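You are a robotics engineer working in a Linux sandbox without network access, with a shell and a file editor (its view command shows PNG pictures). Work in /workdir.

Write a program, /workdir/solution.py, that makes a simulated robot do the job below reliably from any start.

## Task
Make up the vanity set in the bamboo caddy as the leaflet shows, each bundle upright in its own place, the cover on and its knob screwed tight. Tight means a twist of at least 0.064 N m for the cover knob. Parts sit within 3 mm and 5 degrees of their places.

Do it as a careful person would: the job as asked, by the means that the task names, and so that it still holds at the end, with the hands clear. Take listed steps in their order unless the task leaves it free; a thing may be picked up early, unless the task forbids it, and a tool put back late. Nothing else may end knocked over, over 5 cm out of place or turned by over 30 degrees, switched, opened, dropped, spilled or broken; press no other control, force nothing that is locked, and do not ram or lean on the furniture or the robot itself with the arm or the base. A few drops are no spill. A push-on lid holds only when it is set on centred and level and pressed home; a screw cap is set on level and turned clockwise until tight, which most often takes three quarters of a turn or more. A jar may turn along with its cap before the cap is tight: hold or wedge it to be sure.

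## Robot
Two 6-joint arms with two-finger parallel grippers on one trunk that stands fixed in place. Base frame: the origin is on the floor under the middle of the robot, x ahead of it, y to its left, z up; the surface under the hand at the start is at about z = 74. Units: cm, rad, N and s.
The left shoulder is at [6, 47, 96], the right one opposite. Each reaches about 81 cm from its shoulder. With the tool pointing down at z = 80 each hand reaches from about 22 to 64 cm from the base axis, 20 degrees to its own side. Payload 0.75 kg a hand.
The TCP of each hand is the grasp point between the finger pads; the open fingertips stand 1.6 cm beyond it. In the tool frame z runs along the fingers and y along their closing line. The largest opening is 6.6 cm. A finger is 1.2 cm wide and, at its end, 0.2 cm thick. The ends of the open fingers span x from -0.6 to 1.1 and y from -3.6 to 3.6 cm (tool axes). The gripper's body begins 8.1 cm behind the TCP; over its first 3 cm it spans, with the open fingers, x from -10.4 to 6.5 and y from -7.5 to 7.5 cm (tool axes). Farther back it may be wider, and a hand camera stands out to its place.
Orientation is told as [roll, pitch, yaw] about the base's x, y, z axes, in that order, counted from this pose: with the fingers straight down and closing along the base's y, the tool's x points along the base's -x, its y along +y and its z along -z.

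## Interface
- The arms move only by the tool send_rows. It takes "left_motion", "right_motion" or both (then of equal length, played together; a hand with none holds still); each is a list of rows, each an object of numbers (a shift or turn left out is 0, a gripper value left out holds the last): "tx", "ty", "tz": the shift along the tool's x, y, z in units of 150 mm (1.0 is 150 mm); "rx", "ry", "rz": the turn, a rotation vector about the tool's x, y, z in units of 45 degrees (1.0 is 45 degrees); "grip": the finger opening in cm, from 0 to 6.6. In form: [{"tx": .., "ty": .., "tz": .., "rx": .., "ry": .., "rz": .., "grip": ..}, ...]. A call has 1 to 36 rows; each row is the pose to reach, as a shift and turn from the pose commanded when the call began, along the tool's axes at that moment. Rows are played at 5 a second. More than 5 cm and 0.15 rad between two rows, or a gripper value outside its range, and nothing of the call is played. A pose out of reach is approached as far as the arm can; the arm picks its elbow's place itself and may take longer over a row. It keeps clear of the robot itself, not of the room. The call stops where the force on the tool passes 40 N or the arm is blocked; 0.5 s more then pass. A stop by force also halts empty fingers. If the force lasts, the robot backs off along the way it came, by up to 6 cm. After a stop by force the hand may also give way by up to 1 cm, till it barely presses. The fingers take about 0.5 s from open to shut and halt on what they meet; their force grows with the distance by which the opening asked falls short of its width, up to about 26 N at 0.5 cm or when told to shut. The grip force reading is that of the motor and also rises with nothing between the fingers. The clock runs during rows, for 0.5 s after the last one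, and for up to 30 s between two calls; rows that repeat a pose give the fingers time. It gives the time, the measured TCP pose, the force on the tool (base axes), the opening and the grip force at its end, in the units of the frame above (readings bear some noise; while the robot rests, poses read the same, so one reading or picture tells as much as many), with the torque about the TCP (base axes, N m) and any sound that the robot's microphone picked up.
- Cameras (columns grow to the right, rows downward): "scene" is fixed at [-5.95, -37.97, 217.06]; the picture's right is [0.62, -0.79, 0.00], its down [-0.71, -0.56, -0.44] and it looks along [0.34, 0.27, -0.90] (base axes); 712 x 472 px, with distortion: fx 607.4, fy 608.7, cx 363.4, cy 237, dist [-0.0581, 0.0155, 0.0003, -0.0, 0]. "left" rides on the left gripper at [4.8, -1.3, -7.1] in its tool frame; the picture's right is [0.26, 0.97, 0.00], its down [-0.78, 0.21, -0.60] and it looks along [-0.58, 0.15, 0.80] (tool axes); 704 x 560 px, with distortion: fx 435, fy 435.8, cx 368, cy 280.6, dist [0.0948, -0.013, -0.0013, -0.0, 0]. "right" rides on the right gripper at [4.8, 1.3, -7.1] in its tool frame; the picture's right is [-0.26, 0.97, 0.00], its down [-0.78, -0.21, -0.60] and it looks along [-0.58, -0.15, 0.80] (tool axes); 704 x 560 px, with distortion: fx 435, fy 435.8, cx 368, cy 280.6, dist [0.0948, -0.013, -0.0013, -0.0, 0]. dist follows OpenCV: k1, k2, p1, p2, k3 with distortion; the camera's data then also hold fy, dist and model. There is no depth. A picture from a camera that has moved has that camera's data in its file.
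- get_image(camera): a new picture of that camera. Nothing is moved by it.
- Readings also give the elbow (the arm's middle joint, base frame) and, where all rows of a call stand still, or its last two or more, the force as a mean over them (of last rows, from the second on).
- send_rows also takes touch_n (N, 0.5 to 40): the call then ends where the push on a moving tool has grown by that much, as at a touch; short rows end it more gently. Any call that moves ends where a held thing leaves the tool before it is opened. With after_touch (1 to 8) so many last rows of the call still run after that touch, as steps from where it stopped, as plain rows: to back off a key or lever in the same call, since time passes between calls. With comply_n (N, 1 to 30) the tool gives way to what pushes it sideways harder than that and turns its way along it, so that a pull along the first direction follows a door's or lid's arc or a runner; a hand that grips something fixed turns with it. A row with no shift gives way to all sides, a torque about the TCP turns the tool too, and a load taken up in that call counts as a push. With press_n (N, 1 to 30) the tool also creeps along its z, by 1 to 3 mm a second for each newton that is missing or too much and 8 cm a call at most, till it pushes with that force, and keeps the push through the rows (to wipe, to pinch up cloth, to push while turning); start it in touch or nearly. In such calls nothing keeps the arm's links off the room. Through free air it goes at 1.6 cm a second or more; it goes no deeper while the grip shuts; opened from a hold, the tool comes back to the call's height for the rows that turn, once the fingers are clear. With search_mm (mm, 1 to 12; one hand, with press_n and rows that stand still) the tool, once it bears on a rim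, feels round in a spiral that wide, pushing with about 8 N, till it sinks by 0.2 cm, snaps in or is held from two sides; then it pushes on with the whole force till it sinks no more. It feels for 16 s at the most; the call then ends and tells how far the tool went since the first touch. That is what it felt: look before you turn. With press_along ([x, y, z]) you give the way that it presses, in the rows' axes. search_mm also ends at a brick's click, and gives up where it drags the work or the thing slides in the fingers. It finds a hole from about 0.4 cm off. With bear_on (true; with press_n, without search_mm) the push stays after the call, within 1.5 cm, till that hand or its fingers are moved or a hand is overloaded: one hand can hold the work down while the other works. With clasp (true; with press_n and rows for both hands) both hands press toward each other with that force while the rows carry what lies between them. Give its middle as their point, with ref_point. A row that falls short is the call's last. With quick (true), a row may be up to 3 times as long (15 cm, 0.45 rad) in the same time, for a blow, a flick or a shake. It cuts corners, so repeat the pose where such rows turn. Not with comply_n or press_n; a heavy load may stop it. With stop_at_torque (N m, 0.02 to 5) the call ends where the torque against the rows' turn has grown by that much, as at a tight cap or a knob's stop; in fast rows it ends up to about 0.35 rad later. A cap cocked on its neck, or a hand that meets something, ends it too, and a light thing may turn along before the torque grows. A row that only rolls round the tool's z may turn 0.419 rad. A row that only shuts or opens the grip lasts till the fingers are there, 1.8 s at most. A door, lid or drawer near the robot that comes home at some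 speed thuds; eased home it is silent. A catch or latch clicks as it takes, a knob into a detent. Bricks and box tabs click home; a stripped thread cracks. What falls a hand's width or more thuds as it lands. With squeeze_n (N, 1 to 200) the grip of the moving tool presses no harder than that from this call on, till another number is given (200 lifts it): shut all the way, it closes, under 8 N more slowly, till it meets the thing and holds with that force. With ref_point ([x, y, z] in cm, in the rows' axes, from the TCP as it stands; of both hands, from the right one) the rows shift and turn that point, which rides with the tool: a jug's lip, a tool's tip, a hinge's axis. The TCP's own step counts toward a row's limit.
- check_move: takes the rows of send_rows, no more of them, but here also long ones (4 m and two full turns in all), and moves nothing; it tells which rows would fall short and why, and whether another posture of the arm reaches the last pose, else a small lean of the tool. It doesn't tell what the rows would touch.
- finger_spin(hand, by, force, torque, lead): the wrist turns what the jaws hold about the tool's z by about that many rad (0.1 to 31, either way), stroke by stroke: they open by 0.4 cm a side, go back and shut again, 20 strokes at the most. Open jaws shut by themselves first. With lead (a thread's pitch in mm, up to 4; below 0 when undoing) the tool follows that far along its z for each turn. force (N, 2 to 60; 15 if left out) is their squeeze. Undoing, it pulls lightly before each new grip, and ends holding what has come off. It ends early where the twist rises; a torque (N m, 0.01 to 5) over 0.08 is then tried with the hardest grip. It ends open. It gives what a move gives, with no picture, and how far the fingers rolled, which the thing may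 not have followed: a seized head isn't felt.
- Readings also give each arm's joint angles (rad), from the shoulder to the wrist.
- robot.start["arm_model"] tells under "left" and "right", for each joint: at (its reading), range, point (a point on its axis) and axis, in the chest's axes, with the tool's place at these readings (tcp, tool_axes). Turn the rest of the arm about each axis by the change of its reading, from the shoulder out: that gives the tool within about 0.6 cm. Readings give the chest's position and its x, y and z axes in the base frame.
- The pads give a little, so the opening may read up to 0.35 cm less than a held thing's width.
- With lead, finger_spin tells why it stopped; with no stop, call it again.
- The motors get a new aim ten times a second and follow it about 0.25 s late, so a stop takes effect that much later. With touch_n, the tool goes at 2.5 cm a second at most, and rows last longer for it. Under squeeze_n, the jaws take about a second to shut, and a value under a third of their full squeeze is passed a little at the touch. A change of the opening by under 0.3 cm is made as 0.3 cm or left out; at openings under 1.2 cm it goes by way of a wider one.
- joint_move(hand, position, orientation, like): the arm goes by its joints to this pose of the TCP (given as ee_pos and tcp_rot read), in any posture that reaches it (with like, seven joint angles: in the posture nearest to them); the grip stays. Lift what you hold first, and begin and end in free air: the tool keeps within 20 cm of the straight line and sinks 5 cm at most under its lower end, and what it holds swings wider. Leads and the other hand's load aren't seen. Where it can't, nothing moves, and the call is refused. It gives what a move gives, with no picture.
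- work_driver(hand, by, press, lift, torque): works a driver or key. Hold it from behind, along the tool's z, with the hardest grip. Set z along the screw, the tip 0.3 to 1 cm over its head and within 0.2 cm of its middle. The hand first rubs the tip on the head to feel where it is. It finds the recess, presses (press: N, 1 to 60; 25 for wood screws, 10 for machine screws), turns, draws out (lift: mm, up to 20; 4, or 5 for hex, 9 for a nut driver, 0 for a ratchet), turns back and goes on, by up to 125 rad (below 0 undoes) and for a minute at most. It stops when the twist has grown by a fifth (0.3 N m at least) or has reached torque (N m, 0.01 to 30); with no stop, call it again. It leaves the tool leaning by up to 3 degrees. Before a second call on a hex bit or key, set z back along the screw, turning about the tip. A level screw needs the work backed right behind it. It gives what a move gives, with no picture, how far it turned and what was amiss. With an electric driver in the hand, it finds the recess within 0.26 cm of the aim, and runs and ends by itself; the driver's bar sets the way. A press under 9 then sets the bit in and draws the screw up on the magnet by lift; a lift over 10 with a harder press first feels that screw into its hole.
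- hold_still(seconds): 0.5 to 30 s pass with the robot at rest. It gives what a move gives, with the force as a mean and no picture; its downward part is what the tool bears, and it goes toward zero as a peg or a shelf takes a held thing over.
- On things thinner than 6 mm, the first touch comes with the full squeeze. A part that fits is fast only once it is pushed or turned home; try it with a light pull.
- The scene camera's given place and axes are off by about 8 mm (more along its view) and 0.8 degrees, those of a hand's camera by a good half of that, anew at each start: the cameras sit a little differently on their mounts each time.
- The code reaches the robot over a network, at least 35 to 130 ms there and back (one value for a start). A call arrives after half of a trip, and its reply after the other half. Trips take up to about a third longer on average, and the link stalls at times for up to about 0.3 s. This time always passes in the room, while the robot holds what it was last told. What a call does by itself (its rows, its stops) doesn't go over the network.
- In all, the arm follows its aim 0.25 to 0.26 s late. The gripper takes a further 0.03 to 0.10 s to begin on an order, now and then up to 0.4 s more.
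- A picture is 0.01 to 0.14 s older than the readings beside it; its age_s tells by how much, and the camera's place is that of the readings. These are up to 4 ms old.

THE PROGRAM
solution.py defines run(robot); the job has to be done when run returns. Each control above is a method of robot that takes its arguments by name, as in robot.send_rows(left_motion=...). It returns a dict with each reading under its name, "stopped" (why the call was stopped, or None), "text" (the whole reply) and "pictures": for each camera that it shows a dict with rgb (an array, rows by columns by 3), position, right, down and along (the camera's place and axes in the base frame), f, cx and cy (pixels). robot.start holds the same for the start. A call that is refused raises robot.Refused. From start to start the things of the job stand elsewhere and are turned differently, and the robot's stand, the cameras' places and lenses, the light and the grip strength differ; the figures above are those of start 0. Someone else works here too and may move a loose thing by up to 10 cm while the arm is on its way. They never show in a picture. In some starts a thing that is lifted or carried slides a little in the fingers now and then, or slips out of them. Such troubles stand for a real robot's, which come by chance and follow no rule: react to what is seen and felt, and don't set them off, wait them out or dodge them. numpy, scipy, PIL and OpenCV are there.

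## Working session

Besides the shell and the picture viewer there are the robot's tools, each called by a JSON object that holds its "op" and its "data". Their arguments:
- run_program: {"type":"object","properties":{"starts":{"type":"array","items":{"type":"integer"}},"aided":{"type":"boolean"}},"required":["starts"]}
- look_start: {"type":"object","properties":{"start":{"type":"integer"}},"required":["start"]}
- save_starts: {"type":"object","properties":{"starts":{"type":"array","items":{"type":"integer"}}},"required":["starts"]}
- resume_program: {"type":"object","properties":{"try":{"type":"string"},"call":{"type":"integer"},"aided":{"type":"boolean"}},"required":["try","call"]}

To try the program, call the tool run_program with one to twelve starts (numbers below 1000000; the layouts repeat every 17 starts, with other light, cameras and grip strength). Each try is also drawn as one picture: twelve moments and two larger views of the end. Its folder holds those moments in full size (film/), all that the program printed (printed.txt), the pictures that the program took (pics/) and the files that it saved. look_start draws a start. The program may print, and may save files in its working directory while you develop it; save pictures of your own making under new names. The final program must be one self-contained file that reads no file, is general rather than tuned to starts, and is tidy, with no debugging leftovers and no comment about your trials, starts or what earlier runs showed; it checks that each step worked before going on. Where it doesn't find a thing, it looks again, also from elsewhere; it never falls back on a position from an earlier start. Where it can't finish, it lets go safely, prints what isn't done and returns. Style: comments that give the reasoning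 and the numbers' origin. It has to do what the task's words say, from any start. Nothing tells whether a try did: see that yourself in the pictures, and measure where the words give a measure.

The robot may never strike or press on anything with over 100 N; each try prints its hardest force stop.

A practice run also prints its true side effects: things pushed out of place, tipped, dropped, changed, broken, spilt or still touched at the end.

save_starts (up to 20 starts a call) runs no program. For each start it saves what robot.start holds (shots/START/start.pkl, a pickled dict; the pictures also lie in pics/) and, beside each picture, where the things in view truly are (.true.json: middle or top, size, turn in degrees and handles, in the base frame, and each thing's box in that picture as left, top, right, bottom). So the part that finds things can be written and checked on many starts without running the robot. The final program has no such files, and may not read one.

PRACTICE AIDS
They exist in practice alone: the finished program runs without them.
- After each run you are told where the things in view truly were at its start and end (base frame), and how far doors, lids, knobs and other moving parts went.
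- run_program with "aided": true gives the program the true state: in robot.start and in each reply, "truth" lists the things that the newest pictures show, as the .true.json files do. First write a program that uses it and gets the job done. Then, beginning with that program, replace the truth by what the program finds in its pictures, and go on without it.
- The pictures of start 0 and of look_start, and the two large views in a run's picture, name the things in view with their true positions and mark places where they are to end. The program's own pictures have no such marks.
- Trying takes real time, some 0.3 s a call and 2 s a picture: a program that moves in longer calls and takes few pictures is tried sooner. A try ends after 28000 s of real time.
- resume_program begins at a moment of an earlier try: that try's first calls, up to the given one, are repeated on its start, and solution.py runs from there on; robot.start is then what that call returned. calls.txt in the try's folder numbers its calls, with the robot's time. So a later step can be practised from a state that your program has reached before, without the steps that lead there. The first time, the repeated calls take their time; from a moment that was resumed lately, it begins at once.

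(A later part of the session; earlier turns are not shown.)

```bash
cd /workdir && cat src/10_geometry.py src/20_shapes.py src/25_things.py
```

```text
from collections import namedtuple
from functools import lru_cache
from itertools import permutations, product

import cv2
import numpy as np
from scipy.spatial import ConvexHull
from scipy.spatial.transform import Rotation

# ---------------------------------------------------------------------------
# Poses. A pose is a 4x4 matrix; a twist is (shift in cm, rotation vector).
# ---------------------------------------------------------------------------

X, Y, Z = range(3)
UP = np.array([0.0, 0.0, 1.0])


def unit(v):
    v = np.asarray(v, float)
    return v / np.maximum(np.linalg.norm(v, axis=-1, keepdims=True), 1e-12)


def length(v):
    return np.linalg.norm(v, axis=-1)


def turn(vector):
    vector = np.array(vector, float)
    return cv2.Rodrigues(vector)[0] if vector.ndim == 1 else Rotation.from_rotvec(vector).as_matrix()


def turn_of(matrix):
    return Rotation.from_matrix(matrix).as_rotvec()


def swing(start, end):
    """The smallest rotation that takes one direction to another."""
    start, end = unit(start), unit(end)
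    return turn(unit(np.cross(start, end)) * np.arccos(np.clip(start @ end, -1, 1)))


def pose(position=(0, 0, 0), axes=np.eye(3)):
    position, axes = np.asarray(position, float), np.asarray(axes, float)
    result = np.zeros(np.broadcast_shapes(position.shape[:-1], axes.shape[:-2]) + (4, 4))
    result[..., :3, :3], result[..., :3, 3], result[..., 3, 3] = axes, position, 1
    return result


def hinge(axis, angle, position=(0, 0, 0)):
    """The pose at a position that is turned about x, y or z; many angles give many poses."""
    angle = np.asarray(angle, float)
    a, b = (axis + 1) % 3, (axis + 2) % 3
    axes = np.zeros(angle.shape + (3, 3))
    axes[..., axis, axis] = 1
    axes[..., a, a] = axes[..., b, b] = np.cos(angle)
    axes[..., b, a], axes[..., a, b] = np.sin(angle), -np.sin(angle)
    return pose(position, axes)


def inverse(a):
    back = np.swapaxes(a[..., :3, :3], -1, -2)
    return pose(-(back @ a[..., :3, 3:])[..., 0], back)


def carry(a, points):
    """Points given in the frame a, in the frame around it; many poses give many sets."""
    shift = a[:3, 3] if a.ndim == 2 else a[..., None, :3, 3]
    return np.asarray(points) @ np.swapaxes(a[..., :3, :3], -1, -2) + shift


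def nudge(a, twist):
    """The pose a, shifted and turned along its own axes."""
    return a @ pose(twist[..., :3], turn(twist[..., 3:]))


def twist_between(a, b):
    """The twist for which nudge(a, twist) is b."""
    step = inverse(a) @ b
    return np.concatenate([step[..., :3, 3], turn_of(step[..., :3, :3])], -1)


def adjoint(a):
    """The matrix that takes a twist along the axes of a to the frame around it."""
    axes = a[..., :3, :3]
    result = np.zeros(a.shape[:-2] + (6, 6))
    result[..., :3, :3] = result[..., 3:, 3:] = axes
    result[..., :3, 3:] = np.cross(a[..., :3, 3:], axes, axis=-2)
    return result


def shifted(a, shift):
    """The pose a, shifted along the axes around it."""
    return pose(a[..., :3, 3] + shift, a[..., :3, :3])


def raised(a, height):
    return shifted(a, height * UP)


def between(a, b, shares):
    """Poses on the straight way from a to b."""
    return nudge(a, np.outer(shares, twist_between(a, b)))


def spread_of(*deviations):
    """A covariance from standard deviations."""
    return np.diag(np.hstack(deviations) ** 2)


# ---------------------------------------------------------------------------
# Shapes: unions of convex solids, which a ray caster can trace.
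# ---------------------------------------------------------------------------

# Colours of upward faces in a hand camera's picture. Only their ratios are
# used, so exposure and colour cast drop out.
COLOURS = {
    "table": (143, 145, 142), "mat": (74, 80, 85), "beech": (150, 128, 95),
    "bamboo": (140, 108, 62), "label": (55, 110, 88), "block": (105, 80, 57),
    "walnut": (77, 56, 44), "pink": (185, 98, 128), "pink tips": (135, 95, 108),
    "pink sticks": (115, 63, 78), "black": (42, 42, 43), "sticks": (103, 87, 70),
    "white": (228, 226, 232), "blue": (58, 98, 172), "steel": (185, 185, 185),
    "robot": (34, 32, 31), "paper": (200, 198, 192), "clear": (135, 145, 147),
}
MATERIAL = {name: number for number, name in enumerate(COLOURS)}
PALETTE = np.array(list(COLOURS.values()), float)


class Solid:
    """The convex hull of some points."""

    def __init__(self, points, material, traced=True):
        self.points = np.array(points, float)
        self.material = MATERIAL[material]
        hull = ConvexHull(self.points)
        _, first, face = np.unique(hull.equations.round(5), axis=0,
                                   return_index=True, return_inverse=True)
        self.normals = hull.equations[first, :3].astype(np.float32)
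        self.offsets = -hull.equations[first, 3].astype(np.float32)
        self.middle = (self.points.min(0) + self.points.max(0)) / 2
        self.radius = np.linalg.norm(self.points - self.middle, axis=1).max()
        self.edges = []
        for i, others in enumerate(hull.neighbors if traced else ()):
            for k, j in enumerate(others):
                if i < j and face[i] != face[j]:
                    a, b = np.delete(hull.simplices[i], k)
                    self.edges.append((a, b, hull.equations[i, :3], hull.equations[j, :3]))


def box(xs, ys, zs, material, traced=True):
    return Solid([(x, y, z) for x in xs for y in ys for z in zs], material, traced)


def lathe(profile, material, sides=24):
    """A convex turned solid from (radius, height) pairs."""
    angles = np.arange(sides) * 2 * np.pi / sides
    return Solid([(r * np.cos(a), r * np.sin(a), z) for r, z in profile for a in angles], material)


class Shape:
    """Solids in one frame, with points strewn along their edges. Unless creased, only its outline shows."""

    def __init__(self, solids, spacing=0.2, creased=True):
        self.solids, self.creased = solids, creased
        self.corners = np.vstack([s.points for s in solids])
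        rows, base = [], 0
        for solid in solids:
            for a, b, n1, n2 in solid.edges:
                span = length(solid.points[a] - solid.points[b])
                # Long edges get their points more thinly, or they would outvote the rest.
                count = max(1, int(round(min(span, 3 * np.sqrt(span)) / spacing)))
                rows += [(base + a, base + b, (i + 0.5) / count, *n1, *n2, solid.material)
                         for i in range(count)]
            base += len(solid.points)
        rows = np.array(rows).reshape(-1, 10)
        rows = rows[np.random.default_rng(0).permutation(len(rows))]
        self.ends, self.share = rows[:, :2].astype(int), rows[:, 2:3]
        start, end = self.corners[self.ends[:, 0]], self.corners[self.ends[:, 1]]
        self.points = start + (end - start) * self.share
        self.tangents = unit(end - start)
        self.faces = rows[:, 3:9].reshape(-1, 2, 3)
        self.materials = rows[:, 9].astype(int)


def trace(things, eye, rays):
    """Follow unit rays from the eye through [(shape, pose)].

    Gives, for each ray, the distance, material and normal of the first opaque
    face, the number and summed light of the clear walls before it, and the index of the thing hit.
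    """
    count = len(rays)
    depth = np.full(count, 1e4)
    material = np.full(count, MATERIAL["table"])
    normal = np.tile(UP, (count, 1))
    owner = np.full(count, -1)
    clear = []
    for index, (shape, place) in enumerate(things):
        origin = (eye - place[:3, 3]) @ place[:3, :3]
        local = (rays @ place[:3, :3]).astype(np.float32)
        for solid in shape.solids:
            offset = solid.middle - origin
            near = np.flatnonzero(local @ offset > np.sqrt(max(offset @ offset - solid.radius ** 2, 0))
                                  if offset @ offset > solid.radius ** 2 else np.ones(count))
            if not len(near):
                continue
            slope = local[near] @ solid.normals.T
            slope[np.abs(slope) < 1e-7] = 1e-7
            cut = (solid.offsets - solid.normals @ origin.astype(np.float32)) / slope
            entries = np.where(slope < 0, cut, -1e9)
            enter = entries.max(1)
            hit = (enter < np.where(slope > 0, cut, 1e9).min(1)) & (enter > 0)
            if solid.material == MATERIAL["clear"]:
                rise = solid.normals[entries[hit].argmax(1)] @ place[2, :3]
                clear.append((near[hit], enter[hit], 0.74 + 0.26 * rise))
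                continue
            hit &= enter < depth[near]
            which = near[hit]
            depth[which], material[which], owner[which] = enter[hit], solid.material, index
            normal[which] = solid.normals[entries[hit].argmax(1)] @ place[:3, :3].T
    layers = np.zeros((count, 2))
    for which, enter, light in clear:
        layers[which] += np.c_[np.ones(len(which)), light] * (enter < depth[which])[:, None]
    return depth, material, normal, layers, owner


def shade(material, normal, layers):
    """The colour that a traced ray should show: light comes from above."""
    light = np.where(material == MATERIAL["robot"], 1.0, 0.62 + 0.38 * normal[:, 2])
    colour = PALETTE[material] * light[:, None]
    walls, glow = layers[:, :1], layers[:, 1:]
    through = 0.73 ** walls
    return colour * through + PALETTE[MATERIAL["clear"]] * glow / np.maximum(walls, 1) * (1 - through)


# ---------------------------------------------------------------------------
# The kit and the hand. Sizes are measured in the hand cameras' pictures.
#
# All places are given in the caddy's frame: the origin is on the mat under the
# caddy's middle, x runs along the caddy to the robot's right, y away from it.
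# ---------------------------------------------------------------------------

TABLE_TOP = -0.9
MAT_HEIGHT = 74 - TABLE_TOP  # in the base frame
LEAFLET_HALF, LEAFLET_LEAN = np.array([21.0, 14.85, 0.1]), np.radians(60)  # an A3 card on a stand
BOARD_MIDDLE, BOARD_HALF = np.array([0.0, 1.0]), np.array([28.0, 15.0])
CADDY_FLOOR, CADDY_SHOULDER, CADDY_RIM = 0.6, 3.15, 3.98
SLOTS = (-2.5, 2.5)
THREAD, PITCH = 0.6, 0.1  # how far the knob sinks as it is screwed on, in all and in one turn
HOLDERS = ((15.0, 5.0), (21.0, 5.0))
HOLDER_FLOOR, HOLDER_RIM = 0.3, 1.49
HOLDER_PLACES = [pose((x, y, HOLDER_FLOOR + 3.3)) for x, y in HOLDERS]
SIDES = (-1, 1)


def board_shape():
    """The board with its mat, the two holders and the caddy in its corner blocks."""
    solids = [box((-28, 28), (-14, 16), (TABLE_TOP, -0.19), "beech"),
              box((-27.6, 27.6), (-13.6, 15.6), (-0.2, 0), "mat"),
              box((-7.4, 7.4), (-2.2, 2.2), (0, CADDY_FLOOR), "bamboo"),
              box((-2.5, 2.5), (-2.92, -2.9), (1.24, 2.66), "label")]
    lip = [(7.4, 2.2, CADDY_SHOULDER), (7.75, 2.54, CADDY_SHOULDER), (7.75, 2.54, 3.76),
           (7.58, 2.38, CADDY_RIM), (7.4, 2.2, CADDY_RIM)]
    flare = [(0.24, 3.6), (0.55, 3.6), (0.41, CADDY_RIM), (0.57, CADDY_RIM)]
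    for a in SIDES:
        solids += [box((-8.1, 8.1), (a * 2.2, a * 2.9), (0, CADDY_SHOULDER), "bamboo"),
                   box((a * 7.4, a * 8.1), (-2.2, 2.2), (0, CADDY_SHOULDER), "bamboo"),
                   Solid([(b * x, a * y, z) for b in SIDES for x, y, z in lip], "bamboo"),
                   Solid([(a * x, b * y, z) for b in SIDES for x, y, z in lip], "bamboo")]
        for x, y in HOLDERS:
            solids += [box((x + a * 0.4, x + a * 1.1), (y - 2.8, y + 2.8), (0, HOLDER_RIM), "block"),
                       box((x - 0.4, x + 0.4), (y + a * 2.37, y + a * 2.8), (0, HOLDER_RIM), "block")]
        for b in SIDES:
            solids += [box((a * 8.18, a * 8.76), (b * 1.58, b * 3.56), (0, 0.93), "block"),
                       box((a * 6.77, a * 8.18), (b * 2.98, b * 3.56), (0, 0.93), "block")]
            for x in SLOTS:
                rib = (a * 1.8, a * 2.2)
                solids += [box((x + b * 0.24, x + b * 0.55), rib, (CADDY_FLOOR, 3.6), "bamboo"),
                           Solid([(x + b * u, y, z) for y in rib for u, z in flare], "bamboo")]
    return Shape(solids)


BOARD = board_shape()
TABLE = Shape([box((-150, 150), (-150, 150), (-5, TABLE_TOP), "table", traced=False)])
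LEAFLET = Shape([box(*np.outer(LEAFLET_HALF, SIDES), "paper")], 0.15)


def swab_shape(band, sticks, tips):
    solids = [lathe([(1.79, -1.34), (1.79, 1.34)], band)]
    for a in SIDES:
        solids += [lathe([(1.77, a * 1.34), (1.77, a * 2.5)], sticks),
                   lathe([(1.79, a * 2.5), (1.79, a * 3.4), (1.65, a * 3.68)], tips)]
    return Shape(solids)


def pad_shape():
    return Shape([lathe([(1.87, -1.23), (1.87, 1.23)], "blue")]
                 + [lathe([(1.86, a * 1.23), (1.86, a * 3.42)], "white") for a in SIDES])


def knob_shape():
    return Shape([lathe([(0.9, -1.3), (0.9, -0.76)], "walnut", 16),
                  lathe([(0.6, -0.76), (0.6, -0.5)], "walnut", 16),
                  lathe([(0.6, -0.5), (1.38, -0.16), (1.38, 0.94), (1.09, 1.27)], "walnut")], 0.12)


STUD_WIDTH = 0.58
STUD = lathe([(STUD_WIDTH / 2, 2.9), (STUD_WIDTH / 2, 3.9)], "steel", 12)
STUD.edges = []  # it mirrors light and dark, so it is sought as a patch


def cover_shape():
    """Thin sheets just inside the rounded edges. The lower rim drowns in its own shadow."""
    sheets = [box((-8.05, 8.05), (-2.85, 2.85), (2.85, 2.87), "clear")]
    for a in SIDES:
        sheets += [box((-8.05, 8.05), (a * 2.84, a * 2.85), (-2.7, 2.85), "clear"),
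                   box((a * 8.04, a * 8.05), (-2.84, 2.84), (-2.7, 2.85), "clear")]
    # Each edge is traced once: the top's outline, and the corners of the long walls.
    sheets[0].edges = [e for e in sheets[0].edges if sheets[0].points[list(e[:2]), 2].min() > 2.86]
    for wall in sheets[1::2]:
        wall.edges = [e for e in wall.edges if np.ptp(wall.points[list(e[:2]), 2]) and abs(wall.points[e[0], 1]) > 2.845]
    for wall in sheets[2::2]:
        wall.edges = []
    return Shape(sheets + [STUD])


def finger_corners(side, gap, back, grown=0.0):
    """A finger's cross-sections at its tip and back (cm) behind it; it tapers evenly."""
    tip = np.array([(0.875, 0), (-0.175, 0), (0.875, 0.03), (-0.175, 0.03)])
    taper = np.array([(0.1, 0.094), (-0.346, 0.094), (0.182, 0.486), (-0.34, 0.486)])
    outward = grown * np.array([(1, -1), (-1, -1), (1, 1), (-1, 1)])
    return np.array([(x, side * (gap / 2 + y), 1.6 - depth + grown)
                     for depth in (0, back) for x, y in tip + depth * taper + outward])


def finger_shape(gap):
    """The last 3.6 cm of the fingers, whose outlines tell where the camera sits."""
    fingers = [Solid(finger_corners(side, gap, 3.6), "robot") for side in SIDES]
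    for finger in fingers:
        finger.edges = [edge for edge in finger.edges if min(edge[:2]) < 4]  # they go on at the back
    return Shape(fingers, 0.1)


@lru_cache(maxsize=8)
def hand_shape(gap):
    """The hand as something that hides things, a little larger than it is."""
    solids = [box((-3.5, 3.2), (-7, 7), (-13, -8.1), "robot", traced=False),
              box((-10.4, -3), (-2.5, 2.5), (-14, -8.1), "robot", traced=False)]
    for side in SIDES:
        solids += [Solid(finger_corners(side, gap, 7.2, 0.06), "robot", traced=False),
                   box((-2.9, 1.9), (side * (gap / 2 + 0.5), side * (gap / 2 + 4.4)), (-8.1, -4.5),
                       "robot", traced=False)]
    return Shape(solids)
```

```bash
cd /workdir && cat src/30_vision.py
```

```text
# ---------------------------------------------------------------------------
# Fitting a shape's edges to a picture.
# ---------------------------------------------------------------------------

def sample(image, where):
    """Bilinear lookup at an array of (column, row) places."""
    flat = np.ascontiguousarray(where, np.float32).reshape(-1, 2)
    padded = np.zeros((-(-len(flat) // 1024) * 1024, 2), np.float32)  # remap limits a side's length
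    padded[:len(flat)] = flat
    values = cv2.remap(image, padded.reshape(-1, 1024, 2), None, cv2.INTER_LINEAR,
                       borderMode=cv2.BORDER_REPLICATE)
    return values.reshape(len(padded), -1)[:len(flat)].reshape(*where.shape[:-1], -1)


class Picture:
    """A camera's picture with its lens."""

    def __init__(self, data):
        self.rgb = data["rgb"]
        self.size = np.array(self.rgb.shape[1::-1])
        self.focal = np.array([data["f"], data.get("fy", data["f"])])
        self.centre = np.array([data["cx"], data["cy"]])
        self.dist = np.array(data.get("dist", np.zeros(5)), float)
        axes = Rotation.from_matrix(np.array([data["right"], data["down"], data["along"]]).T)
        self.told_pose = pose(data["position"], axes.as_matrix())
        # Added before colours are divided, so that grain in dark places stays small.
        self.floor = 0.08 * float(np.median(self.rgb)) + 3
        self.smooth = cv2.GaussianBlur(np.float32(self.rgb), (0, 0), 0.7)

    def project(self, points):
        """Pixels of points given in the camera's frame."""
        xy = points[..., :2] / np.maximum(points[..., 2:], 0.1)
        x, y = xy[..., 0], xy[..., 1]
        k1, k2, p1, p2, k3 = self.dist
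        r2 = np.minimum(x * x + y * y, 2.0)
        gain = 1 + r2 * (k1 + r2 * (k2 + r2 * k3))
        bent = np.stack([x * gain + 2 * p1 * x * y + p2 * (r2 + 2 * x * x),
                         y * gain + 2 * p2 * x * y + p1 * (r2 + 2 * y * y)], -1)
        return bent * self.focal + self.centre

    def rays(self, pixels):
        """Unit rays, in the camera's frame, through pixels."""
        pixels = np.asarray(pixels, float)
        points = np.concatenate([(pixels - self.centre) / self.focal, np.ones_like(pixels[..., :1])], -1)
        for _ in range(5):
            points[..., :2] += (pixels - self.project(points)) / self.focal
        return unit(points)

    def inside(self, pixels, margin=4):
        return ((pixels > margin) & (pixels < self.size - 1 - margin)).all(-1)

    @lru_cache(maxsize=12)
    def steps(self, blur):
        """Gradients of log colour at this blur, scaled to the height of a step, for every blur-th pixel."""
        log = np.log(cv2.GaussianBlur(np.float32(self.rgb), (0, 0), blur) + self.floor)
        gain = np.hypot(blur, 1.0) * np.sqrt(2 * np.pi) / 8
        return [cv2.Sobel(log, cv2.CV_32F, *order, scale=gain)[::blur, ::blur].copy() for order in ((1, 0), (0, 1))]


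class Edges:
    """The edge points of one thing that a camera should see, and the colour step across each."""

    def __init__(self, picture, camera, shape, place, others, blur=1.0, most=600):
        seen = inverse(camera) @ place
        eye = inverse(seen)[:3, 3]
        facing = (np.einsum("nij,nj->ni", shape.faces, eye - shape.points) > 0).any(1)
        points = carry(seen, shape.points)
        index = np.flatnonzero((facing | (shape.materials == MATERIAL["clear"])) & (points[:, 2] > 2)
                               & picture.inside(picture.project(points)))[:5 * most]
        points = points[index]
        distance = np.linalg.norm(points, axis=1)
        ray = unit(points)
        across = np.cross(ray, shape.tangents[index] @ seen[:3, :3].T)
        end_on = np.linalg.norm(across, axis=1) < 0.15
        across = unit(across) * (0.7 + 0.7 * blur) / picture.focal[0]
        rays = unit(np.vstack([ray, ray - across, ray + across])) @ camera[:3, :3].T
        depth, material, normal, layers, owner = trace([(shape, place)] + others, camera[:3, 3], rays)
        colour = np.log(shade(material, normal, layers) + 8).reshape(3, -1, 3)
        depth, owner, material = depth.reshape(3, -1), owner.reshape(3, -1), material.reshape(3, -1)
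        hidden = (depth[0] < distance - 0.12) | ((owner > 0) & (depth < distance)).any(0)
        step = colour[2] - colour[1]
        # Behind an edge of the same material it is shadowed, by about a third.
        alike = material[1] == material[2]
        hits = (rays * depth.reshape(-1, 1)).reshape(3, -1, 3)
        apart = np.abs(((hits[2] - hits[1]) * normal.reshape(3, -1, 3)[1:]).sum(-1)).max(0) > 0.2
        shadowed = alike & apart & (owner[1:] == 0).any(0) & (material[1] != MATERIAL["robot"])
        step -= (0.35 * shadowed * np.clip(depth[2] - depth[1], -1, 1))[:, None]
        # Shadows make brightness less telling than hue (Fisher's weighting).
        grey = step.mean(1, keepdims=True)
        weighted = (step - grey) + grey * np.where(alike, 1.0, 0.15)[:, None]
        self.filter = unit(weighted)
        self.height = (self.filter * step).sum(1)
        keep = np.flatnonzero(~hidden & ~end_on & (self.height > 0.04) & (shape.creased | ~alike | apart))
        # Points that crowd together in the picture say the same, so one of them is enough.
        cells = np.c_[picture.project(points[keep]) / 3, unit(across[keep]) * np.sign(grey[keep])].round()
        keep = keep[np.sort(np.unique(cells, axis=0, return_index=True)[1])][:most]
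        self.index, self.filter, self.height = index[keep], self.filter[keep], self.height[keep]
        self.points = shape.points[self.index]
        self.pixels = picture.project(points[keep])
        along = picture.project(points[keep] + 0.01 * shape.tangents[self.index] @ seen[:3, :3].T) - self.pixels
        normals = unit(along[:, ::-1] * [1, -1])
        outward = picture.project(ray[keep] + across[keep]) - self.pixels
        self.normals = normals * np.sign((normals * outward).sum(1))[:, None]

    def __len__(self):
        return len(self.index)

    def scores(self, picture, seen, blur):
        """How well the edges lie on the picture's steps, for each of many poses as seen from the camera."""
        pixels = picture.project(carry(seen, self.points).astype(np.float32))
        gx, gy = ((sample(g, pixels / blur) * self.filter.astype(np.float32)).sum(-1) for g in picture.steps(blur))
        nx, ny = self.normals.T
        response = np.maximum(gx * nx + gy * ny - 0.7 * np.abs(gx * ny - gy * nx), 0)
        response /= response + 0.4 * self.height
        return np.where(picture.inside(pixels, 0), response, 0.15).mean(1)

    def locate(self, picture, reach):
        """Each edge's offset along its normal, in pixels, and how clear it is (0 to 1)."""
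        offsets = np.arange(-reach - 1, reach + 1.01, 0.5)
        lines = self.pixels[:, None] + self.normals[:, None] * offsets[:, None]
        aside = 1.5 * self.normals[:, None, ::-1] * [1, -1]
        profile = sum(sample(picture.smooth, lines + k * aside) for k in (-1, 0, 1)) / 3
        profile /= profile.mean(1, keepdims=True) + picture.floor
        profile = np.einsum("nkc,nc->nk", profile, self.filter)
        slope = 3.0 * (profile[:, 2:] - profile[:, :-2]) / self.height[:, None]
        before, here, after = slope[:, :-2], slope[:, 1:-1], slope[:, 2:]
        clearness = np.where((here >= before) & (here > after), np.maximum(here, 0), 0)
        clearness /= clearness + 0.4
        offsets = offsets[2:-2]
        best = (clearness * np.exp(-0.5 * (offsets / reach) ** 2)).argmax(1)
        pick = np.arange(len(best)), best
        bend = np.minimum(before[pick] - 2 * here[pick] + after[pick], -1e-9)
        fine = np.clip(0.5 * (before[pick] - after[pick]) / bend, -1, 1)
        return offsets[best] + 0.5 * fine, clearness[pick]

    def jacobian(self, picture, seen):
        """Pixels along each normal for a unit of each part of the thing's twist."""
        now = picture.project(carry(seen, self.points))
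        moved = [picture.project(carry(nudge(seen, twist), self.points)) for twist in 1e-4 * np.eye(6)]
        return np.einsum("knc,nc->nk", np.array(moved) - now, self.normals) / 1e-4


class Fit:
    """Where a thing lies in one picture.

    spread is the covariance of the twist by which it may be off the expected
    place. The result is that twist, the information that the edges gave about
    it, and the share of the edges that were found (support). Without rng there
    is no search, and the thing is only sought within a few pixels.
    """

    def __init__(self, picture, camera, shape, place, others, spread, rng):
        self.twist, self.information, self.pull = np.zeros(6), np.zeros((6, 6)), np.zeros(6)
        self.support, self.count, self.merit = 0.0, 0, 0.0
        self.picture, self.camera, self.shape, self.place, self.others = picture, camera, shape, place, others
        self.seen = inverse(camera) @ place
        self.spread = spread + 1e-9 * np.eye(6)
        self.stiffness = np.linalg.inv(self.spread)
        if rng is None or self.search(rng):
            self.polish()

    def edges(self, blur, most):
        self.found = Edges(self.picture, self.camera, self.shape, nudge(self.place, self.twist),
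                           self.others, blur, most)
        return self.found

    def blur_for(self, edges, spread):
        jacobian = edges.jacobian(self.picture, nudge(self.seen, self.twist))
        return np.sqrt(np.einsum("ni,ij,nj->n", jacobian, spread, jacobian).mean())

    def search(self, rng):
        """Draw twists, keep the best and draw again around them, ever sharper."""
        edges = self.edges(1.0, 150)
        if len(edges) < 8:
            return False
        spread, elite, blur = self.spread * 1.5, self.twist[None], None
        width = self.blur_for(edges, spread)
        for stage in range(12):
            if width < 1.0:
                break
            level = next((b for b in (8, 4, 2) if width > 2.0 * b), 1)
            if level != blur or stage == 1:
                blur, edges = level, self.edges(min(level, 3), 150)
                if len(edges) < 8:
                    return False
            count = int(np.clip(150 * width, 300, 3000)) if stage == 0 else 500
            twists = np.vstack([elite, elite[rng.integers(len(elite), size=count)]
                                + rng.multivariate_normal(np.zeros(6), spread, count, method="eigh")])
            score = edges.scores(self.picture, nudge(self.seen, twists), blur)
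            score -= 0.003 * np.einsum("ni,ij,nj->n", twists, self.stiffness, twists)
            elite = twists[np.argsort(-score)[:12]]
            self.twist = elite[0]
            # The next draws stay wide in the directions that the picture says little about.
            jacobian = edges.jacobian(self.picture, nudge(self.seen, self.twist))
            width *= 0.55 if stage else 0.35
            spread = np.linalg.inv(2 * self.stiffness + 5 * jacobian.T @ jacobian / len(edges) / width ** 2)
        return True

    def polish(self):
        """Least squares on the edges' offsets, with outliers weighted down."""
        for reach, scale in ((4, 2.0), (3, 1.0), (2, 0.7)):
            edges = self.edges(1.0, 500)
            if len(edges) < 8:
                return
            offset, clearness = edges.locate(self.picture, reach)
            jacobian = edges.jacobian(self.picture, nudge(self.seen, self.twist))
            # Neighbours share their errors: 60 points at most count as independent, at 0.5 px each.
            worth = min(1.0, 60 / len(edges)) / 0.5 ** 2
            change = np.zeros(6)
            for _ in range(5):
                miss = offset - jacobian @ change
                weight = worth * clearness ** 2 / (1 + (miss / scale) ** 2) ** 2
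                information = jacobian.T @ (weight[:, None] * jacobian)
                pull = jacobian.T @ (weight * offset)
                change = np.linalg.solve(information + self.stiffness, pull - self.stiffness @ self.twist)
            self.information, self.pull = information, pull + information @ self.twist
            self.twist = self.twist + change
        self.offset, self.clearness = offset, clearness
        self.good = (np.abs(offset - jacobian @ change) < 1.2) & (clearness > 0.4)
        self.support, self.count, self.merit = self.good.mean(), len(edges), (clearness * self.good - 0.15).sum()

    def sight(self):
        """The thing's pose from the camera, with the information and pull about a twist from there."""
        return nudge(self.seen, self.twist), self.information, self.pull - self.information @ self.twist


class StudFit:
    """Where the cover's stud shows: a patch of its outline that differs from all around it."""

    GRAIN = 0.04  # cm a pixel in the patch

    def __init__(self, picture, camera, place, others, spread):
        self.information, self.pull, self.support = np.zeros((6, 6)), np.zeros(6), 0.0
        middle = carry(place, STUD.middle)
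        distance, ray = length(middle - camera[:3, 3]), unit(middle - camera[:3, 3])
        self.visible = (ray @ camera[:3, 2] > 0.5 and picture.inside(picture.project(ray @ camera[:3, :3]), 20)
                        and trace(others, camera[:3, 3], unit(carry(place, STUD.points) - camera[:3, 3]))[0].min() > distance)
        if not self.visible:
            return
        across = (camera[:3, :3] @ swing(UP, ray @ camera[:3, :3]))[:, :2].T
        slopes = across @ place[:3, :3] @ adjoint(pose(-STUD.middle))[:3]
        doubt = slopes @ spread @ slopes.T + 0.05 ** 2 * np.eye(2)
        reach = int((min(3.5 * np.sqrt(doubt.diagonal().max()), 4) + 1.5) / self.GRAIN)
        grid = np.stack(np.meshgrid(*[np.arange(-reach, reach + 1) * self.GRAIN] * 2), -1)
        patch = sample(picture.smooth, picture.project(carry(inverse(camera), middle + grid @ across)))
        patch = np.clip(60 * np.log(patch + picture.floor) - 90, 0, 255).astype(np.uint8)
        odd = cv2.absdiff(patch, cv2.medianBlur(patch, 45)).mean(-1, dtype=np.float32) / 60
        odd = np.minimum(cv2.morphologyEx(odd, cv2.MORPH_CLOSE, np.ones((3, 3))) / 0.12, 1)
        outline = cv2.convexHull(np.float32((carry(place, STUD.points) - middle) @ across.T / self.GRAIN + 25))
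        inner = cv2.fillConvexPoly(np.zeros((51, 51), np.float32), np.int32(16 * outline), 1, shift=4)
        ring = cv2.dilate(inner, cv2.getStructuringElement(cv2.MORPH_ELLIPSE, (15, 15))) - inner
        score = cv2.filter2D(odd, -1, inner / inner.sum() - ring / ring.sum())
        best = (score - 0.012 * np.einsum("ijk,kl,ijl->ij", grid, np.linalg.inv(doubt), grid)).argmax()
        self.support, self.offset = score.flat[best], grid.reshape(-1, 2)[best]
        self.pixel = picture.project(carry(inverse(camera), middle + self.offset @ across))
        if self.support > 0.3:
            self.information, self.pull = slopes.T @ slopes / 0.06 ** 2, slopes.T @ self.offset / 0.06 ** 2
```

```bash
cd /workdir && cat src/35_search.py src/40_arm.py src/45_motion.py
```

```text
# ---------------------------------------------------------------------------
# Searching pictures for what may be anywhere.
# ---------------------------------------------------------------------------

def climb(score, low, high, count, rng, later=400):
    """The best of many random rows of numbers, bettered by drawing again around the leaders."""
    low, high = np.array(low, float), np.array(high, float)
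    tries, width = rng.uniform(low, high, (count, len(low))), (high - low) / count ** (1 / np.count_nonzero(high - low))
    for _ in range(7):
        scores = np.concatenate([score(part) for part in np.array_split(tries, len(tries) // 2000 + 1)])
        elite = tries[np.argsort(-scores)[:later // 12]]
        tries = np.vstack([elite, rng.choice(elite, later) + width * rng.normal(size=(later, len(low)))])
        width = width * 0.6
    return elite[0], scores.max()


def level_poses(rows, height):
    """Poses from rows of (x, y, yaw)."""
    return hinge(Z, rows[..., 2], np.stack([rows[..., 0], rows[..., 1], height + 0 * rows[..., 0]], -1))


def resting_spread(place, slide, spin=0.03, rise=0.04, tilt=0.008):
    """The doubt about a thing that rests on something: it can slide and spin, but hardly rise or tilt."""
    axes = adjoint(pose(axes=place[:3, :3].T))
    return axes @ spread_of(slide, slide, rise, tilt, tilt, spin) @ axes.T


def outline(half_x, half_y, count=12):
    """Points around a rectangle in the xy plane."""
    marks = np.linspace(-0.9, 0.9, count)
    ring = [point for side in SIDES for mark in marks for point in ((mark, side, 0), (side, mark, 0))]
    return np.array(ring) * (half_x, half_y, 0)


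def rim_contrast(picture, image, seen, half, band):
    """By how much an image is higher just inside a rectangle than just outside, all along it."""
    inner, outer = (picture.project(carry(seen, outline(half[0] + a * band, half[1] + a * band))) for a in SIDES)
    return (sample(image, inner) - sample(image, outer))[..., 0] * picture.inside(outer, 0)


def find_board(picture, rng):
    """The caddy's frame in the base frame. The mat is half as bright as the table around it."""
    dark = -np.log(cv2.GaussianBlur(picture.smooth.mean(-1), (0, 0), 2) + picture.floor)

    def score(rows):
        seen = inverse(picture.told_pose) @ level_poses(rows, MAT_HEIGHT) @ pose((*BOARD_MIDDLE, 0))
        return sum(np.clip(rim_contrast(picture, dark, seen, BOARD_HALF, band), -0.2, 0.4).mean(-1) for band in (0.7, 2.5))

    row, contrast = climb(score, (25, -30, -2.2), (70, 30, -0.9), 12000, rng)
    return level_poses(row, MAT_HEIGHT) if contrast > 0.3 else None


def find_leaflet(picture, camera, rng):
    """The pose of the leaflet's sheet, which is brighter than the room and full of print."""
    light = np.log(picture.smooth.mean(-1) + picture.floor)
    paper = cv2.morphologyEx(light, cv2.MORPH_CLOSE, np.ones((5, 5)))
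    lines = np.clip((paper - light - 0.05) / 0.15, 0, 1)
    reach = int(3.0 * picture.focal[0] / length(camera[:3, 3])) | 1
    busy = np.minimum(cv2.blur(lines, (reach, reach)) / 0.08, 1)
    face = np.array([(x, y, 0) for x in np.linspace(-0.9, 0.9, 10) for y in np.linspace(-0.9, 0.9, 7)]) * LEAFLET_HALF

    def sheets(rows):
        return level_poses(rows, 0) @ hinge(X, LEAFLET_LEAN) @ pose((0, LEAFLET_HALF[1], 0))

    def score(rows):
        seen = inverse(camera) @ sheets(rows)
        pixels = picture.project(carry(seen, face))
        return (((sample(busy, pixels)[..., 0] - 0.3) * picture.inside(pixels, 0)).mean(-1)
                + rim_contrast(picture, busy, seen, LEAFLET_HALF, 2.0).mean(-1)
                + 3 * np.clip(rim_contrast(picture, paper, seen, LEAFLET_HALF, 0.5), -0.1, 0.15).mean(-1))

    place = sheets(climb(score, (-30, 17, -0.7), (30, 45, 0.7), 6000, rng)[0])
    for scale in (1, 0.4):
        fit = Fit(picture, camera, LEAFLET, place, [], scale ** 2 * resting_spread(place, 2, 0.12, 0.3, 0.01), rng)
        place = nudge(place, fit.twist)
    return place if fit.support > 0.6 else None


def level_at(points):
    """The height of the caddy's floor, the mat or the table under points."""
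    inside = (np.abs(points[..., :2]) < (7.4, 2.2)).all(-1)
    return np.where((np.abs(points[..., :2] - BOARD_MIDDLE) < BOARD_HALF).all(-1), CADDY_FLOOR * inside, TABLE_TOP)


class Cues:
    """A small copy of a view: where it shows a thing's colours instead of the known scenery's."""

    def __init__(self, view, scenery, shape):
        picture = view.picture
        self.view, self.step = view, 3 if view.arm else 2
        pixels = np.stack(np.meshgrid(*(np.arange(0, size, self.step) for size in picture.size)), -1)
        colour = np.log(sample(cv2.blur(picture.smooth, (self.step, self.step)), pixels) + 3)
        rays = picture.rays(pixels).reshape(-1, 3) @ view.camera[:3, :3].T
        depth, material, normal, layers, _ = trace(scenery + view.hands, view.camera[:3, 3], rays)
        expected = np.log(shade(material, normal, layers) + 3).reshape(colour.shape)
        material = material.reshape(colour.shape[:2])
        self.depth = np.float32(np.where(material == MATERIAL["robot"], 0, depth.reshape(material.shape)))
        # The mat sets the white balance. The table's and the paper's own tints are taken as they show.
        near = depth.reshape(material.shape) < (depth[material.ravel() != MATERIAL["robot"]].min() + 45)
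        grounds = [material == MATERIAL[name] for name in ("mat", "table", "paper")]
        for number, ground in enumerate(g for g in grounds if (g & near).sum() > 150):
            cast = np.median((colour - expected)[ground & near], 0)
            if number:
                expected[ground] += cast
            else:
                colour = colour - cast
        rest = colour - expected
        kinds = {solid.material for solid in shape.solids}
        if MATERIAL["clear"] in kinds:
            # Clear plastic lightens the mat by about a quarter, and tints light things green by 6 %.
            lighter, greener = rest.mean(-1) / 0.25, (rest[..., 1] - rest[..., 0]) / 0.06
            pale = (material == MATERIAL["table"]) | (material == MATERIAL["paper"])
            cue = np.where(pale, greener, lighter * (material == MATERIAL["mat"])) * (hue_gap(rest) < 0.12)
            self.depth[~pale & (material != MATERIAL["mat"])] = 0
        else:
            fore = np.min([oddness(colour - np.log(PALETTE[kind] + 3), 0.09, 0.6, 0.35) for kind in kinds], 0)
            cue = (np.minimum(oddness(rest, 0.05, 0.25, 0.2), 3) - fore) / 1.5
        self.cue = np.float32(np.clip(cue, 0, 1))

    def at(self, points):
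        """The cue at points in space, and whether each is in sight."""
        local = carry(np.float32(inverse(self.view.camera)), points)
        pixels = self.view.picture.project(local)
        cue, depth = sample(np.dstack([self.cue, self.depth]), pixels / self.step).T
        seen = self.view.picture.inside(pixels, 0) & (local[:, 2] > 5) & (length(local) < depth)
        return cue * seen, seen


def hue_gap(difference):
    return length(difference - difference.mean(-1, keepdims=True))


def oddness(difference, hue, darker, lighter):
    """How far a difference of log colours lies beyond what tint, shade and light explain."""
    light = difference.mean(-1)
    return np.hypot(hue_gap(difference) / hue, np.maximum(np.maximum(-darker - light, light - lighter), 0) / 0.1)


class Hull:
    """For each cell of the space over the table, the share of views that show a thing's colours there."""

    CELL = 0.6

    def __init__(self, thing, cues, low, high):
        self.low = np.array(low, float)
        grid = np.stack(np.meshgrid(*(np.arange(a, b, self.CELL, dtype=np.float32) for a, b in zip(low, high)),
                                    indexing="ij"), -1)
        votes, voters = np.sum([c.at(grid.reshape(-1, 3)) for c in cues], 0)
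        self.share = np.pad((votes / (voters + 0.7)).reshape(grid.shape[:3]), 1)
        skin = thing.skin()
        skin = skin[np.random.default_rng(0).permutation(len(skin))[:48]]
        self.inner, self.outer = skin * (1 - 0.45 / np.maximum(thing.half, 0.6)), skin * (1 + 0.9 / thing.half)

    def score(self, places):
        """How much more the thing's colours show just inside it than just outside."""
        shares = []
        for points in (self.inner, self.outer):
            index = np.rint((carry(places, points) - self.low) / self.CELL + 1).astype(int)
            shares.append(self.share[tuple(np.moveaxis(np.clip(index, 0, np.array(self.share.shape) - 1), -1, 0))].mean(-1))
        return shares[0] - shares[1]


# ---------------------------------------------------------------------------
# An arm: where its hand truly is, and how to get it somewhere.
# ---------------------------------------------------------------------------

# Each joint's axis and its place on the link before, as arm_model tells them.
LINKS = ((Z, (0, 0, 0)), (Y, (0, 0, 0)), (Y, (5.955, 0, 30)),
         (Z, (0, 0, 30)), (Y, (0, 0, 0)), (Z, (0, 0, 19.97)))
HAND_LENGTH = 19.97
# The joints' ranges, less the errors of their readings. The elbow stays 0.3 rad
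# short of straight and the wrist 0.3 rad from its singular pose.
LOWEST = np.array([-2.8, -1.6, 0.5, -2.8, 0.3, -2.9])
HIGHEST = np.array([2.8, 1.19, 2.9, 2.8, 2.12, 2.9])
FINGERS_DOWN = np.diag([-1.0, 1.0, -1.0])
OPEN = 6.6
# The fingers' inner faces fall back from their tips, so they bear on their last centimetres.
PAD, TIP = np.array([0.35, 0.0, 0.8]), np.array([0.35, 0.0, 1.4])


def chain(q):
    """The frames behind the six joints, from the shoulder; the last is the tool."""
    frames = [np.eye(4)]
    for joint, (axis, place) in enumerate(LINKS):
        frames.append(frames[-1] @ hinge(axis, q[..., joint], place))
    return np.stack(frames[1:], -3)


def angles_for(tool):
    """The joint angles, elbow up, for a tool pose in the shoulder's frame."""
    x, y, z = np.moveaxis(tool[..., :3, 3] - HAND_LENGTH * tool[..., :3, 2], -1, 0)
    upper, crook = np.hypot(5.955, 30), np.arctan2(5.955, 30)
    bend = np.arccos(np.clip((x * x + y * y + z * z - upper ** 2 - 30 ** 2) / (60 * upper), -1, 1))
    waist = np.arctan2(y, x)
    shoulder = np.arctan2(np.hypot(x, y), z) - np.arctan2(30 * np.sin(bend), upper + 30 * np.cos(bend)) - crook
    rest = hinge(Y, -shoulder - bend - crook) @ hinge(Z, -waist) @ tool
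    return np.stack([waist, shoulder, bend + crook, np.arctan2(rest[..., 1, 2], rest[..., 0, 2]),
                     np.arccos(np.clip(rest[..., 2, 2], -1, 1)),
                     np.arctan2(rest[..., 2, 1], -rest[..., 2, 0])], -1)


def joint_twists(frames):
    """The twist, in the frame around the arm, that a radian of each joint gives."""
    return np.stack([adjoint(frames[..., joint, :, :])[..., 3 + axis]
                     for joint, (axis, _) in enumerate(LINKS)], -1)


def within_range(q):
    return ((q > LOWEST) & (q < HIGHEST)).all(-1)


class Calibration:
    """Takes joint readings to true poses in the caddy's frame.

    The readings are off by the arm's stand, by an offset in each joint and by
    the seats of fingers and camera. These 24 errors are fitted to every sight
    of the board and of the fingers; then about 0.3 mm are left.
    """

    PRIOR = spread_of([2, 2, 0.8], [0.012, 0.012, 0.025],       # stand, as the scene camera tells it
                      [0.04, 0.015, 0.015, 0.08, 0.04, 0.05],    # joints
                      [0.08] * 3, [0.004] * 3,                   # fingers
                      [0.45] * 3, [0.007] * 3)                   # camera
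    JOINT_NOISE = 0.0006  # rad; the readings come in steps of 0.0015

    def __init__(self, shoulder, mount):
        self.told_shoulder, self.told_mount = shoulder, mount
        self.errors, self.spread = np.zeros(24), self.PRIOR
        self.board_sights, self.finger_sights = [], []
        self.apply()

    def apply(self):
        stand, self.offsets, tip, seat = self.errors.reshape(4, 6)
        self.shoulder = nudge(np.eye(4), stand) @ self.told_shoulder
        self.tip, self.mount = nudge(np.eye(4), tip), nudge(self.told_mount, seat)

    def frames(self, q):
        return self.shoulder @ chain(q + self.offsets)

    def tool(self, q):
        return self.frames(q)[..., -1, :, :] @ self.tip

    def angles(self, tool):
        return angles_for(inverse(self.shoulder) @ tool @ inverse(self.tip)) - self.offsets

    def slopes(self, q):
        """The camera's pose, and its twist in the caddy's frame for a unit of each error."""
        frames = self.frames(q)
        tool = frames[..., -1, :, :] @ self.tip
        camera = tool @ self.mount
        stand = np.broadcast_to(np.eye(6), q.shape[:-1] + (6, 6))
        return camera, np.concatenate([stand, joint_twists(frames), adjoint(tool), adjoint(camera)], -1)

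    def noise(self, slopes):
        joints = slopes[..., 6:12] * self.JOINT_NOISE
        return joints @ np.swapaxes(joints, -1, -2)

    def camera(self, q):
        """The camera's pose, and the covariance of its twist in the caddy's frame."""
        camera, slopes = self.slopes(q)
        return camera, slopes @ self.spread @ slopes.T + 2 * self.noise(slopes)

    def solve(self):
        """Gauss-Newton over all sights; each is a seen pose with its information and pull."""
        for _ in range(3):
            information = np.linalg.inv(self.PRIOR)
            pull = -information @ self.errors
            for seen, known, drawn in self.finger_sights:
                slopes = np.hstack([np.zeros((6, 18)), -adjoint(self.mount)])
                information += slopes.T @ known @ slopes
                pull += slopes.T @ (drawn - known @ twist_between(seen, inverse(self.mount)))
            if self.board_sights:
                q, seen, known, drawn = map(np.array, zip(*self.board_sights))
                camera, slopes = self.slopes(q)
                miss = twist_between(seen, inverse(camera))[..., None]
                # Sights from other postures count less, so what the model lacks stays local.
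                distance = length((q - q[-1])[:, :5])[:, None, None]
                blend = np.linalg.inv(np.eye(6) + known @ self.noise(slopes) * (1 + 4 * distance))
                back = -np.swapaxes(slopes, 1, 2) @ blend
                information -= (back @ known @ slopes).sum(0)
                pull += (back @ (drawn[..., None] - known @ miss)).sum(0)[:, 0]
            self.spread = np.linalg.inv(information)
            self.errors = self.errors + self.spread @ pull
            self.apply()


def tool_slopes(q, point=(0, 0, 0)):
    """How a point of the tool shifts and turns, in the shoulder's axes, for a radian of each joint."""
    frames = chain(q)
    return adjoint(pose(-carry(frames[-1], point))) @ joint_twists(frames)


class Friction:
    """Learns, by a Kalman filter, how far each joint stays behind its command.

    A joint rests anywhere in a band around the command and is dragged by the
    band's edge. The state holds each band's half width, its middle, its sag
    for each cm of the hand's lever, and a twist by which the whole aim is off.
    """

    # The same move, made again and again, scatters by this much at the tool (cm, rad) and in each joint.
    TOOL_SCATTER, JOINT_SCATTER = spread_of([0.07] * 3, [0.0025] * 3), spread_of([0.0017] * 6)

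    def __init__(self):
        self.state = 1e-3 * np.r_[4, 13, 6.5, 1.5, 1.3, 4, np.zeros(6), 0, 0.2, 0.07, 0, 0.3, 0, np.zeros(6)]
        self.spread = spread_of([0.001] * 6, [0.004] * 6, [0.0001] * 6, [0.15] * 3, [0.005] * 3)

    @staticmethod
    def slopes(q, direction):
        lever = -tool_slopes(q, (0, 0, -HAND_LENGTH / 2))[2]
        return np.hstack([-np.eye(6) * direction, np.eye(6), np.diag(lever), np.linalg.inv(tool_slopes(q))])

    def lag(self, q, direction):
        return self.slopes(q, direction) @ self.state

    def learn(self, q, direction, lag, travel):
        self.spread[6:12, 6:12] += 0.0005 ** 2 * (0.1 + 4 * travel) * np.eye(6)
        moved = direction != 0
        slopes = self.slopes(q, direction)[moved]
        miss = lag[moved] - slopes @ self.state
        doubt = (slopes @ self.spread @ slopes.T + self.JOINT_SCATTER[moved][:, moved]
                 + slopes[:, 18:] @ self.TOOL_SCATTER @ slopes[:, 18:].T)
        doubt *= max(1, miss @ np.linalg.solve(doubt, miss) / 20)  # a touch, not friction
        gain = np.linalg.solve(doubt, slopes @ self.spread).T
        self.state = self.state + gain @ miss
        self.spread = self.spread - gain @ slopes @ self.spread


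class Trouble(Exception):
    """A step did not go as planned; the job goes on from what is then seen."""


def strides(path):
    """How far the tool goes between postures; a row may be 5 cm or 0.15 rad, so a radian counts 36 cm."""
    tools = chain(path)[:, -1]
    moves = twist_between(tools[:-1], tools[1:])
    return np.maximum(length(moves[:, :3]), 36 * length(moves[:, 3:]))


class Arm:
    """Moves one arm by joint paths, with the joints' friction made up for."""

    # N m for a radian between command and reading, from pushing on the mat.
    STIFFNESS = np.array([43.0, 265.0, 227.0, 10.0, 37.0, 10.0])

    def __init__(self, robot, side):
        self.robot, self.side = robot, side
        self.sign = 1 if side == "right" else -1
        self.shoulder = pose((6, -47 * self.sign, 96))
        self.park = np.array([0.22 * self.sign, -0.43, 2.1, 0, 1.48, 0.22 * self.sign])
        self.friction, self.model, self.load = Friction(), None, None
        self.read(robot.start)
        self.command = self.q.copy()

    def read(self, reply):
        # The third of the seven readings is a blank; the left arm counts its rolls the other way.
        self.q = np.delete(reply[self.side + "_joint angles"], 2) * [self.sign, 1, 1, self.sign, 1, self.sign]
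        self.gap, self.reply = reply[self.side + "_finger_gap"], reply

    @property
    def tool(self):
        return self.model.tool(self.q)

    def send(self, commands, grip=None, **options):
        """Play joint commands as rows, each told from the pose commanded before the call."""
        commands = np.vstack([self.command, commands])
        commands = np.vstack([np.linspace(a, b, int(way / 4.5) + 2)[1:]
                              for a, b, way in zip(commands, commands[1:], strides(commands))])
        for part in np.array_split(commands, -(-len(commands) // 36)):
            steps = twist_between(chain(self.command)[-1], chain(part)[:, -1]) / np.repeat([15, np.pi / 4], 3)
            rows = [dict(zip(("tx", "ty", "tz", "rx", "ry", "rz"), map(float, step))) for step in steps]
            if grip is not None:
                rows = [dict(row, grip=float(grip)) for row in rows]
            self.read(self.robot.send_rows(**{self.side + "_motion": rows}, **options))
            self.command = part[-1]
            if self.reply["stopped"]:
                self.command = self.q.copy()  # as the robot does it after a stop
                raise Trouble(f"the {self.side} arm was stopped: {self.reply['stopped']}")

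    def follow(self, path, step=3.5, grip=None, free=True, **options):
        """Go along a dense joint path, step cm a row at most, easing in and out."""
        path = np.vstack([self.q, path])
        way = np.r_[0, np.cumsum(strides(path) + 1e-9)]
        count = int(np.ceil(way[-1] / step)) + (3 if way[-1] > 0.7 else 1)
        speeds = np.minimum(1, np.minimum(np.arange(1, count + 1), np.arange(count, 0, -1)) ** 1.5 / 5)
        marks = way[-1] * np.cumsum(speeds) / speeds.sum()
        rows = np.array([np.interp(marks, way, joint) for joint in path.T]).T
        dragged, command, direction, commands = self.q, self.command, np.zeros(6), []
        for row in rows:
            # A joint keeps its command until it has to move by more than the readings' error.
            moving = np.abs(row - dragged) > np.where(direction * (row - dragged) > 0, 0, 0.001)
            direction = np.where(moving, np.sign(row - dragged), direction)
            dragged = np.where(moving, row, dragged)
            command = np.where(moving, row - self.friction.lag(row, direction), command)
            commands.append(command)
        self.send(commands + [command] * (1 + (way[-1] > 3)), grip, **options)
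        if free and direction.any():
            self.friction.learn(self.q, direction, self.q - command, length(self.q - path[0]))

    def straight(self, target, start=None):
        """The joint path on which the tool goes straight to a pose."""
        start = self.tool if start is None else start
        twist = twist_between(start, target)
        count = int(length(twist[:3]) / 0.5 + length(twist[3:]) / 0.05) + 2
        return self.model.angles(between(start, target, np.linspace(0, 1, count)))

    def line(self, target, step=1.5, **options):
        path = self.straight(target)
        if not ((path > LOWEST - 0.12) & (path < HIGHEST + 0.03)).all():
            raise Trouble(f"the {self.side} arm does not reach")
        self.follow(path, step, **options)

    def aim(self, target, point=PAD, within=0.1, tries=5):
        """Bring a point of the tool over its place in the target pose, to within so many cm.

        Each move lands about 0.7 mm off at random, so it is made again until one is good.
        """
        for _ in range(tries):
            miss = carry(self.tool, point) - carry(target, point)
            if length(miss[:2]) < within and abs(miss[2]) < 0.17 and length(twist_between(self.tool, target)[3:]) < 0.02:
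                return True
            self.line(target, 1.0)
        return False

    def press(self, force, shifts=((0, 0, 0),), point=PAD):
        """Push with a force (N) from where the tool is, by the joints' springs, through some shifts."""
        slopes = (adjoint(pose(-carry(self.tool, point))) @ joint_twists(self.model.frames(self.q)))[:3]
        spring = np.array(force) @ slopes / 100 / self.STIFFNESS
        path = self.model.angles(shifted(self.tool, np.array(shifts, float)))
        self.send(np.vstack([path, path[-1]]) + spring - self.friction.lag(self.q, np.tanh(spring / 0.002)))

    def relax(self):
        """Take the spring out of the joints."""
        self.send([self.q - self.friction.lag(self.q, 0)])

    def grip(self, gap, squeeze=200):
        self.send([self.command] * 3, gap, squeeze_n=squeeze)
        for _ in range(4):
            before = self.gap
            if abs(before - gap) < 0.1:
                break
            self.send([self.command] * 2)
            if abs(self.gap - before) < 0.02:
                break

    def mount(self):
        """The camera's pose on the tool, as the robot tells it."""
        start = self.robot.start
        axes = Rotation.from_euler("xyz", start[self.side + "_tcp_rot"]).as_matrix() @ FINGERS_DOWN
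        return inverse(pose(start[self.side + "_ee_pos"], axes)) @ Picture(start["pictures"][self.side]).told_pose
```

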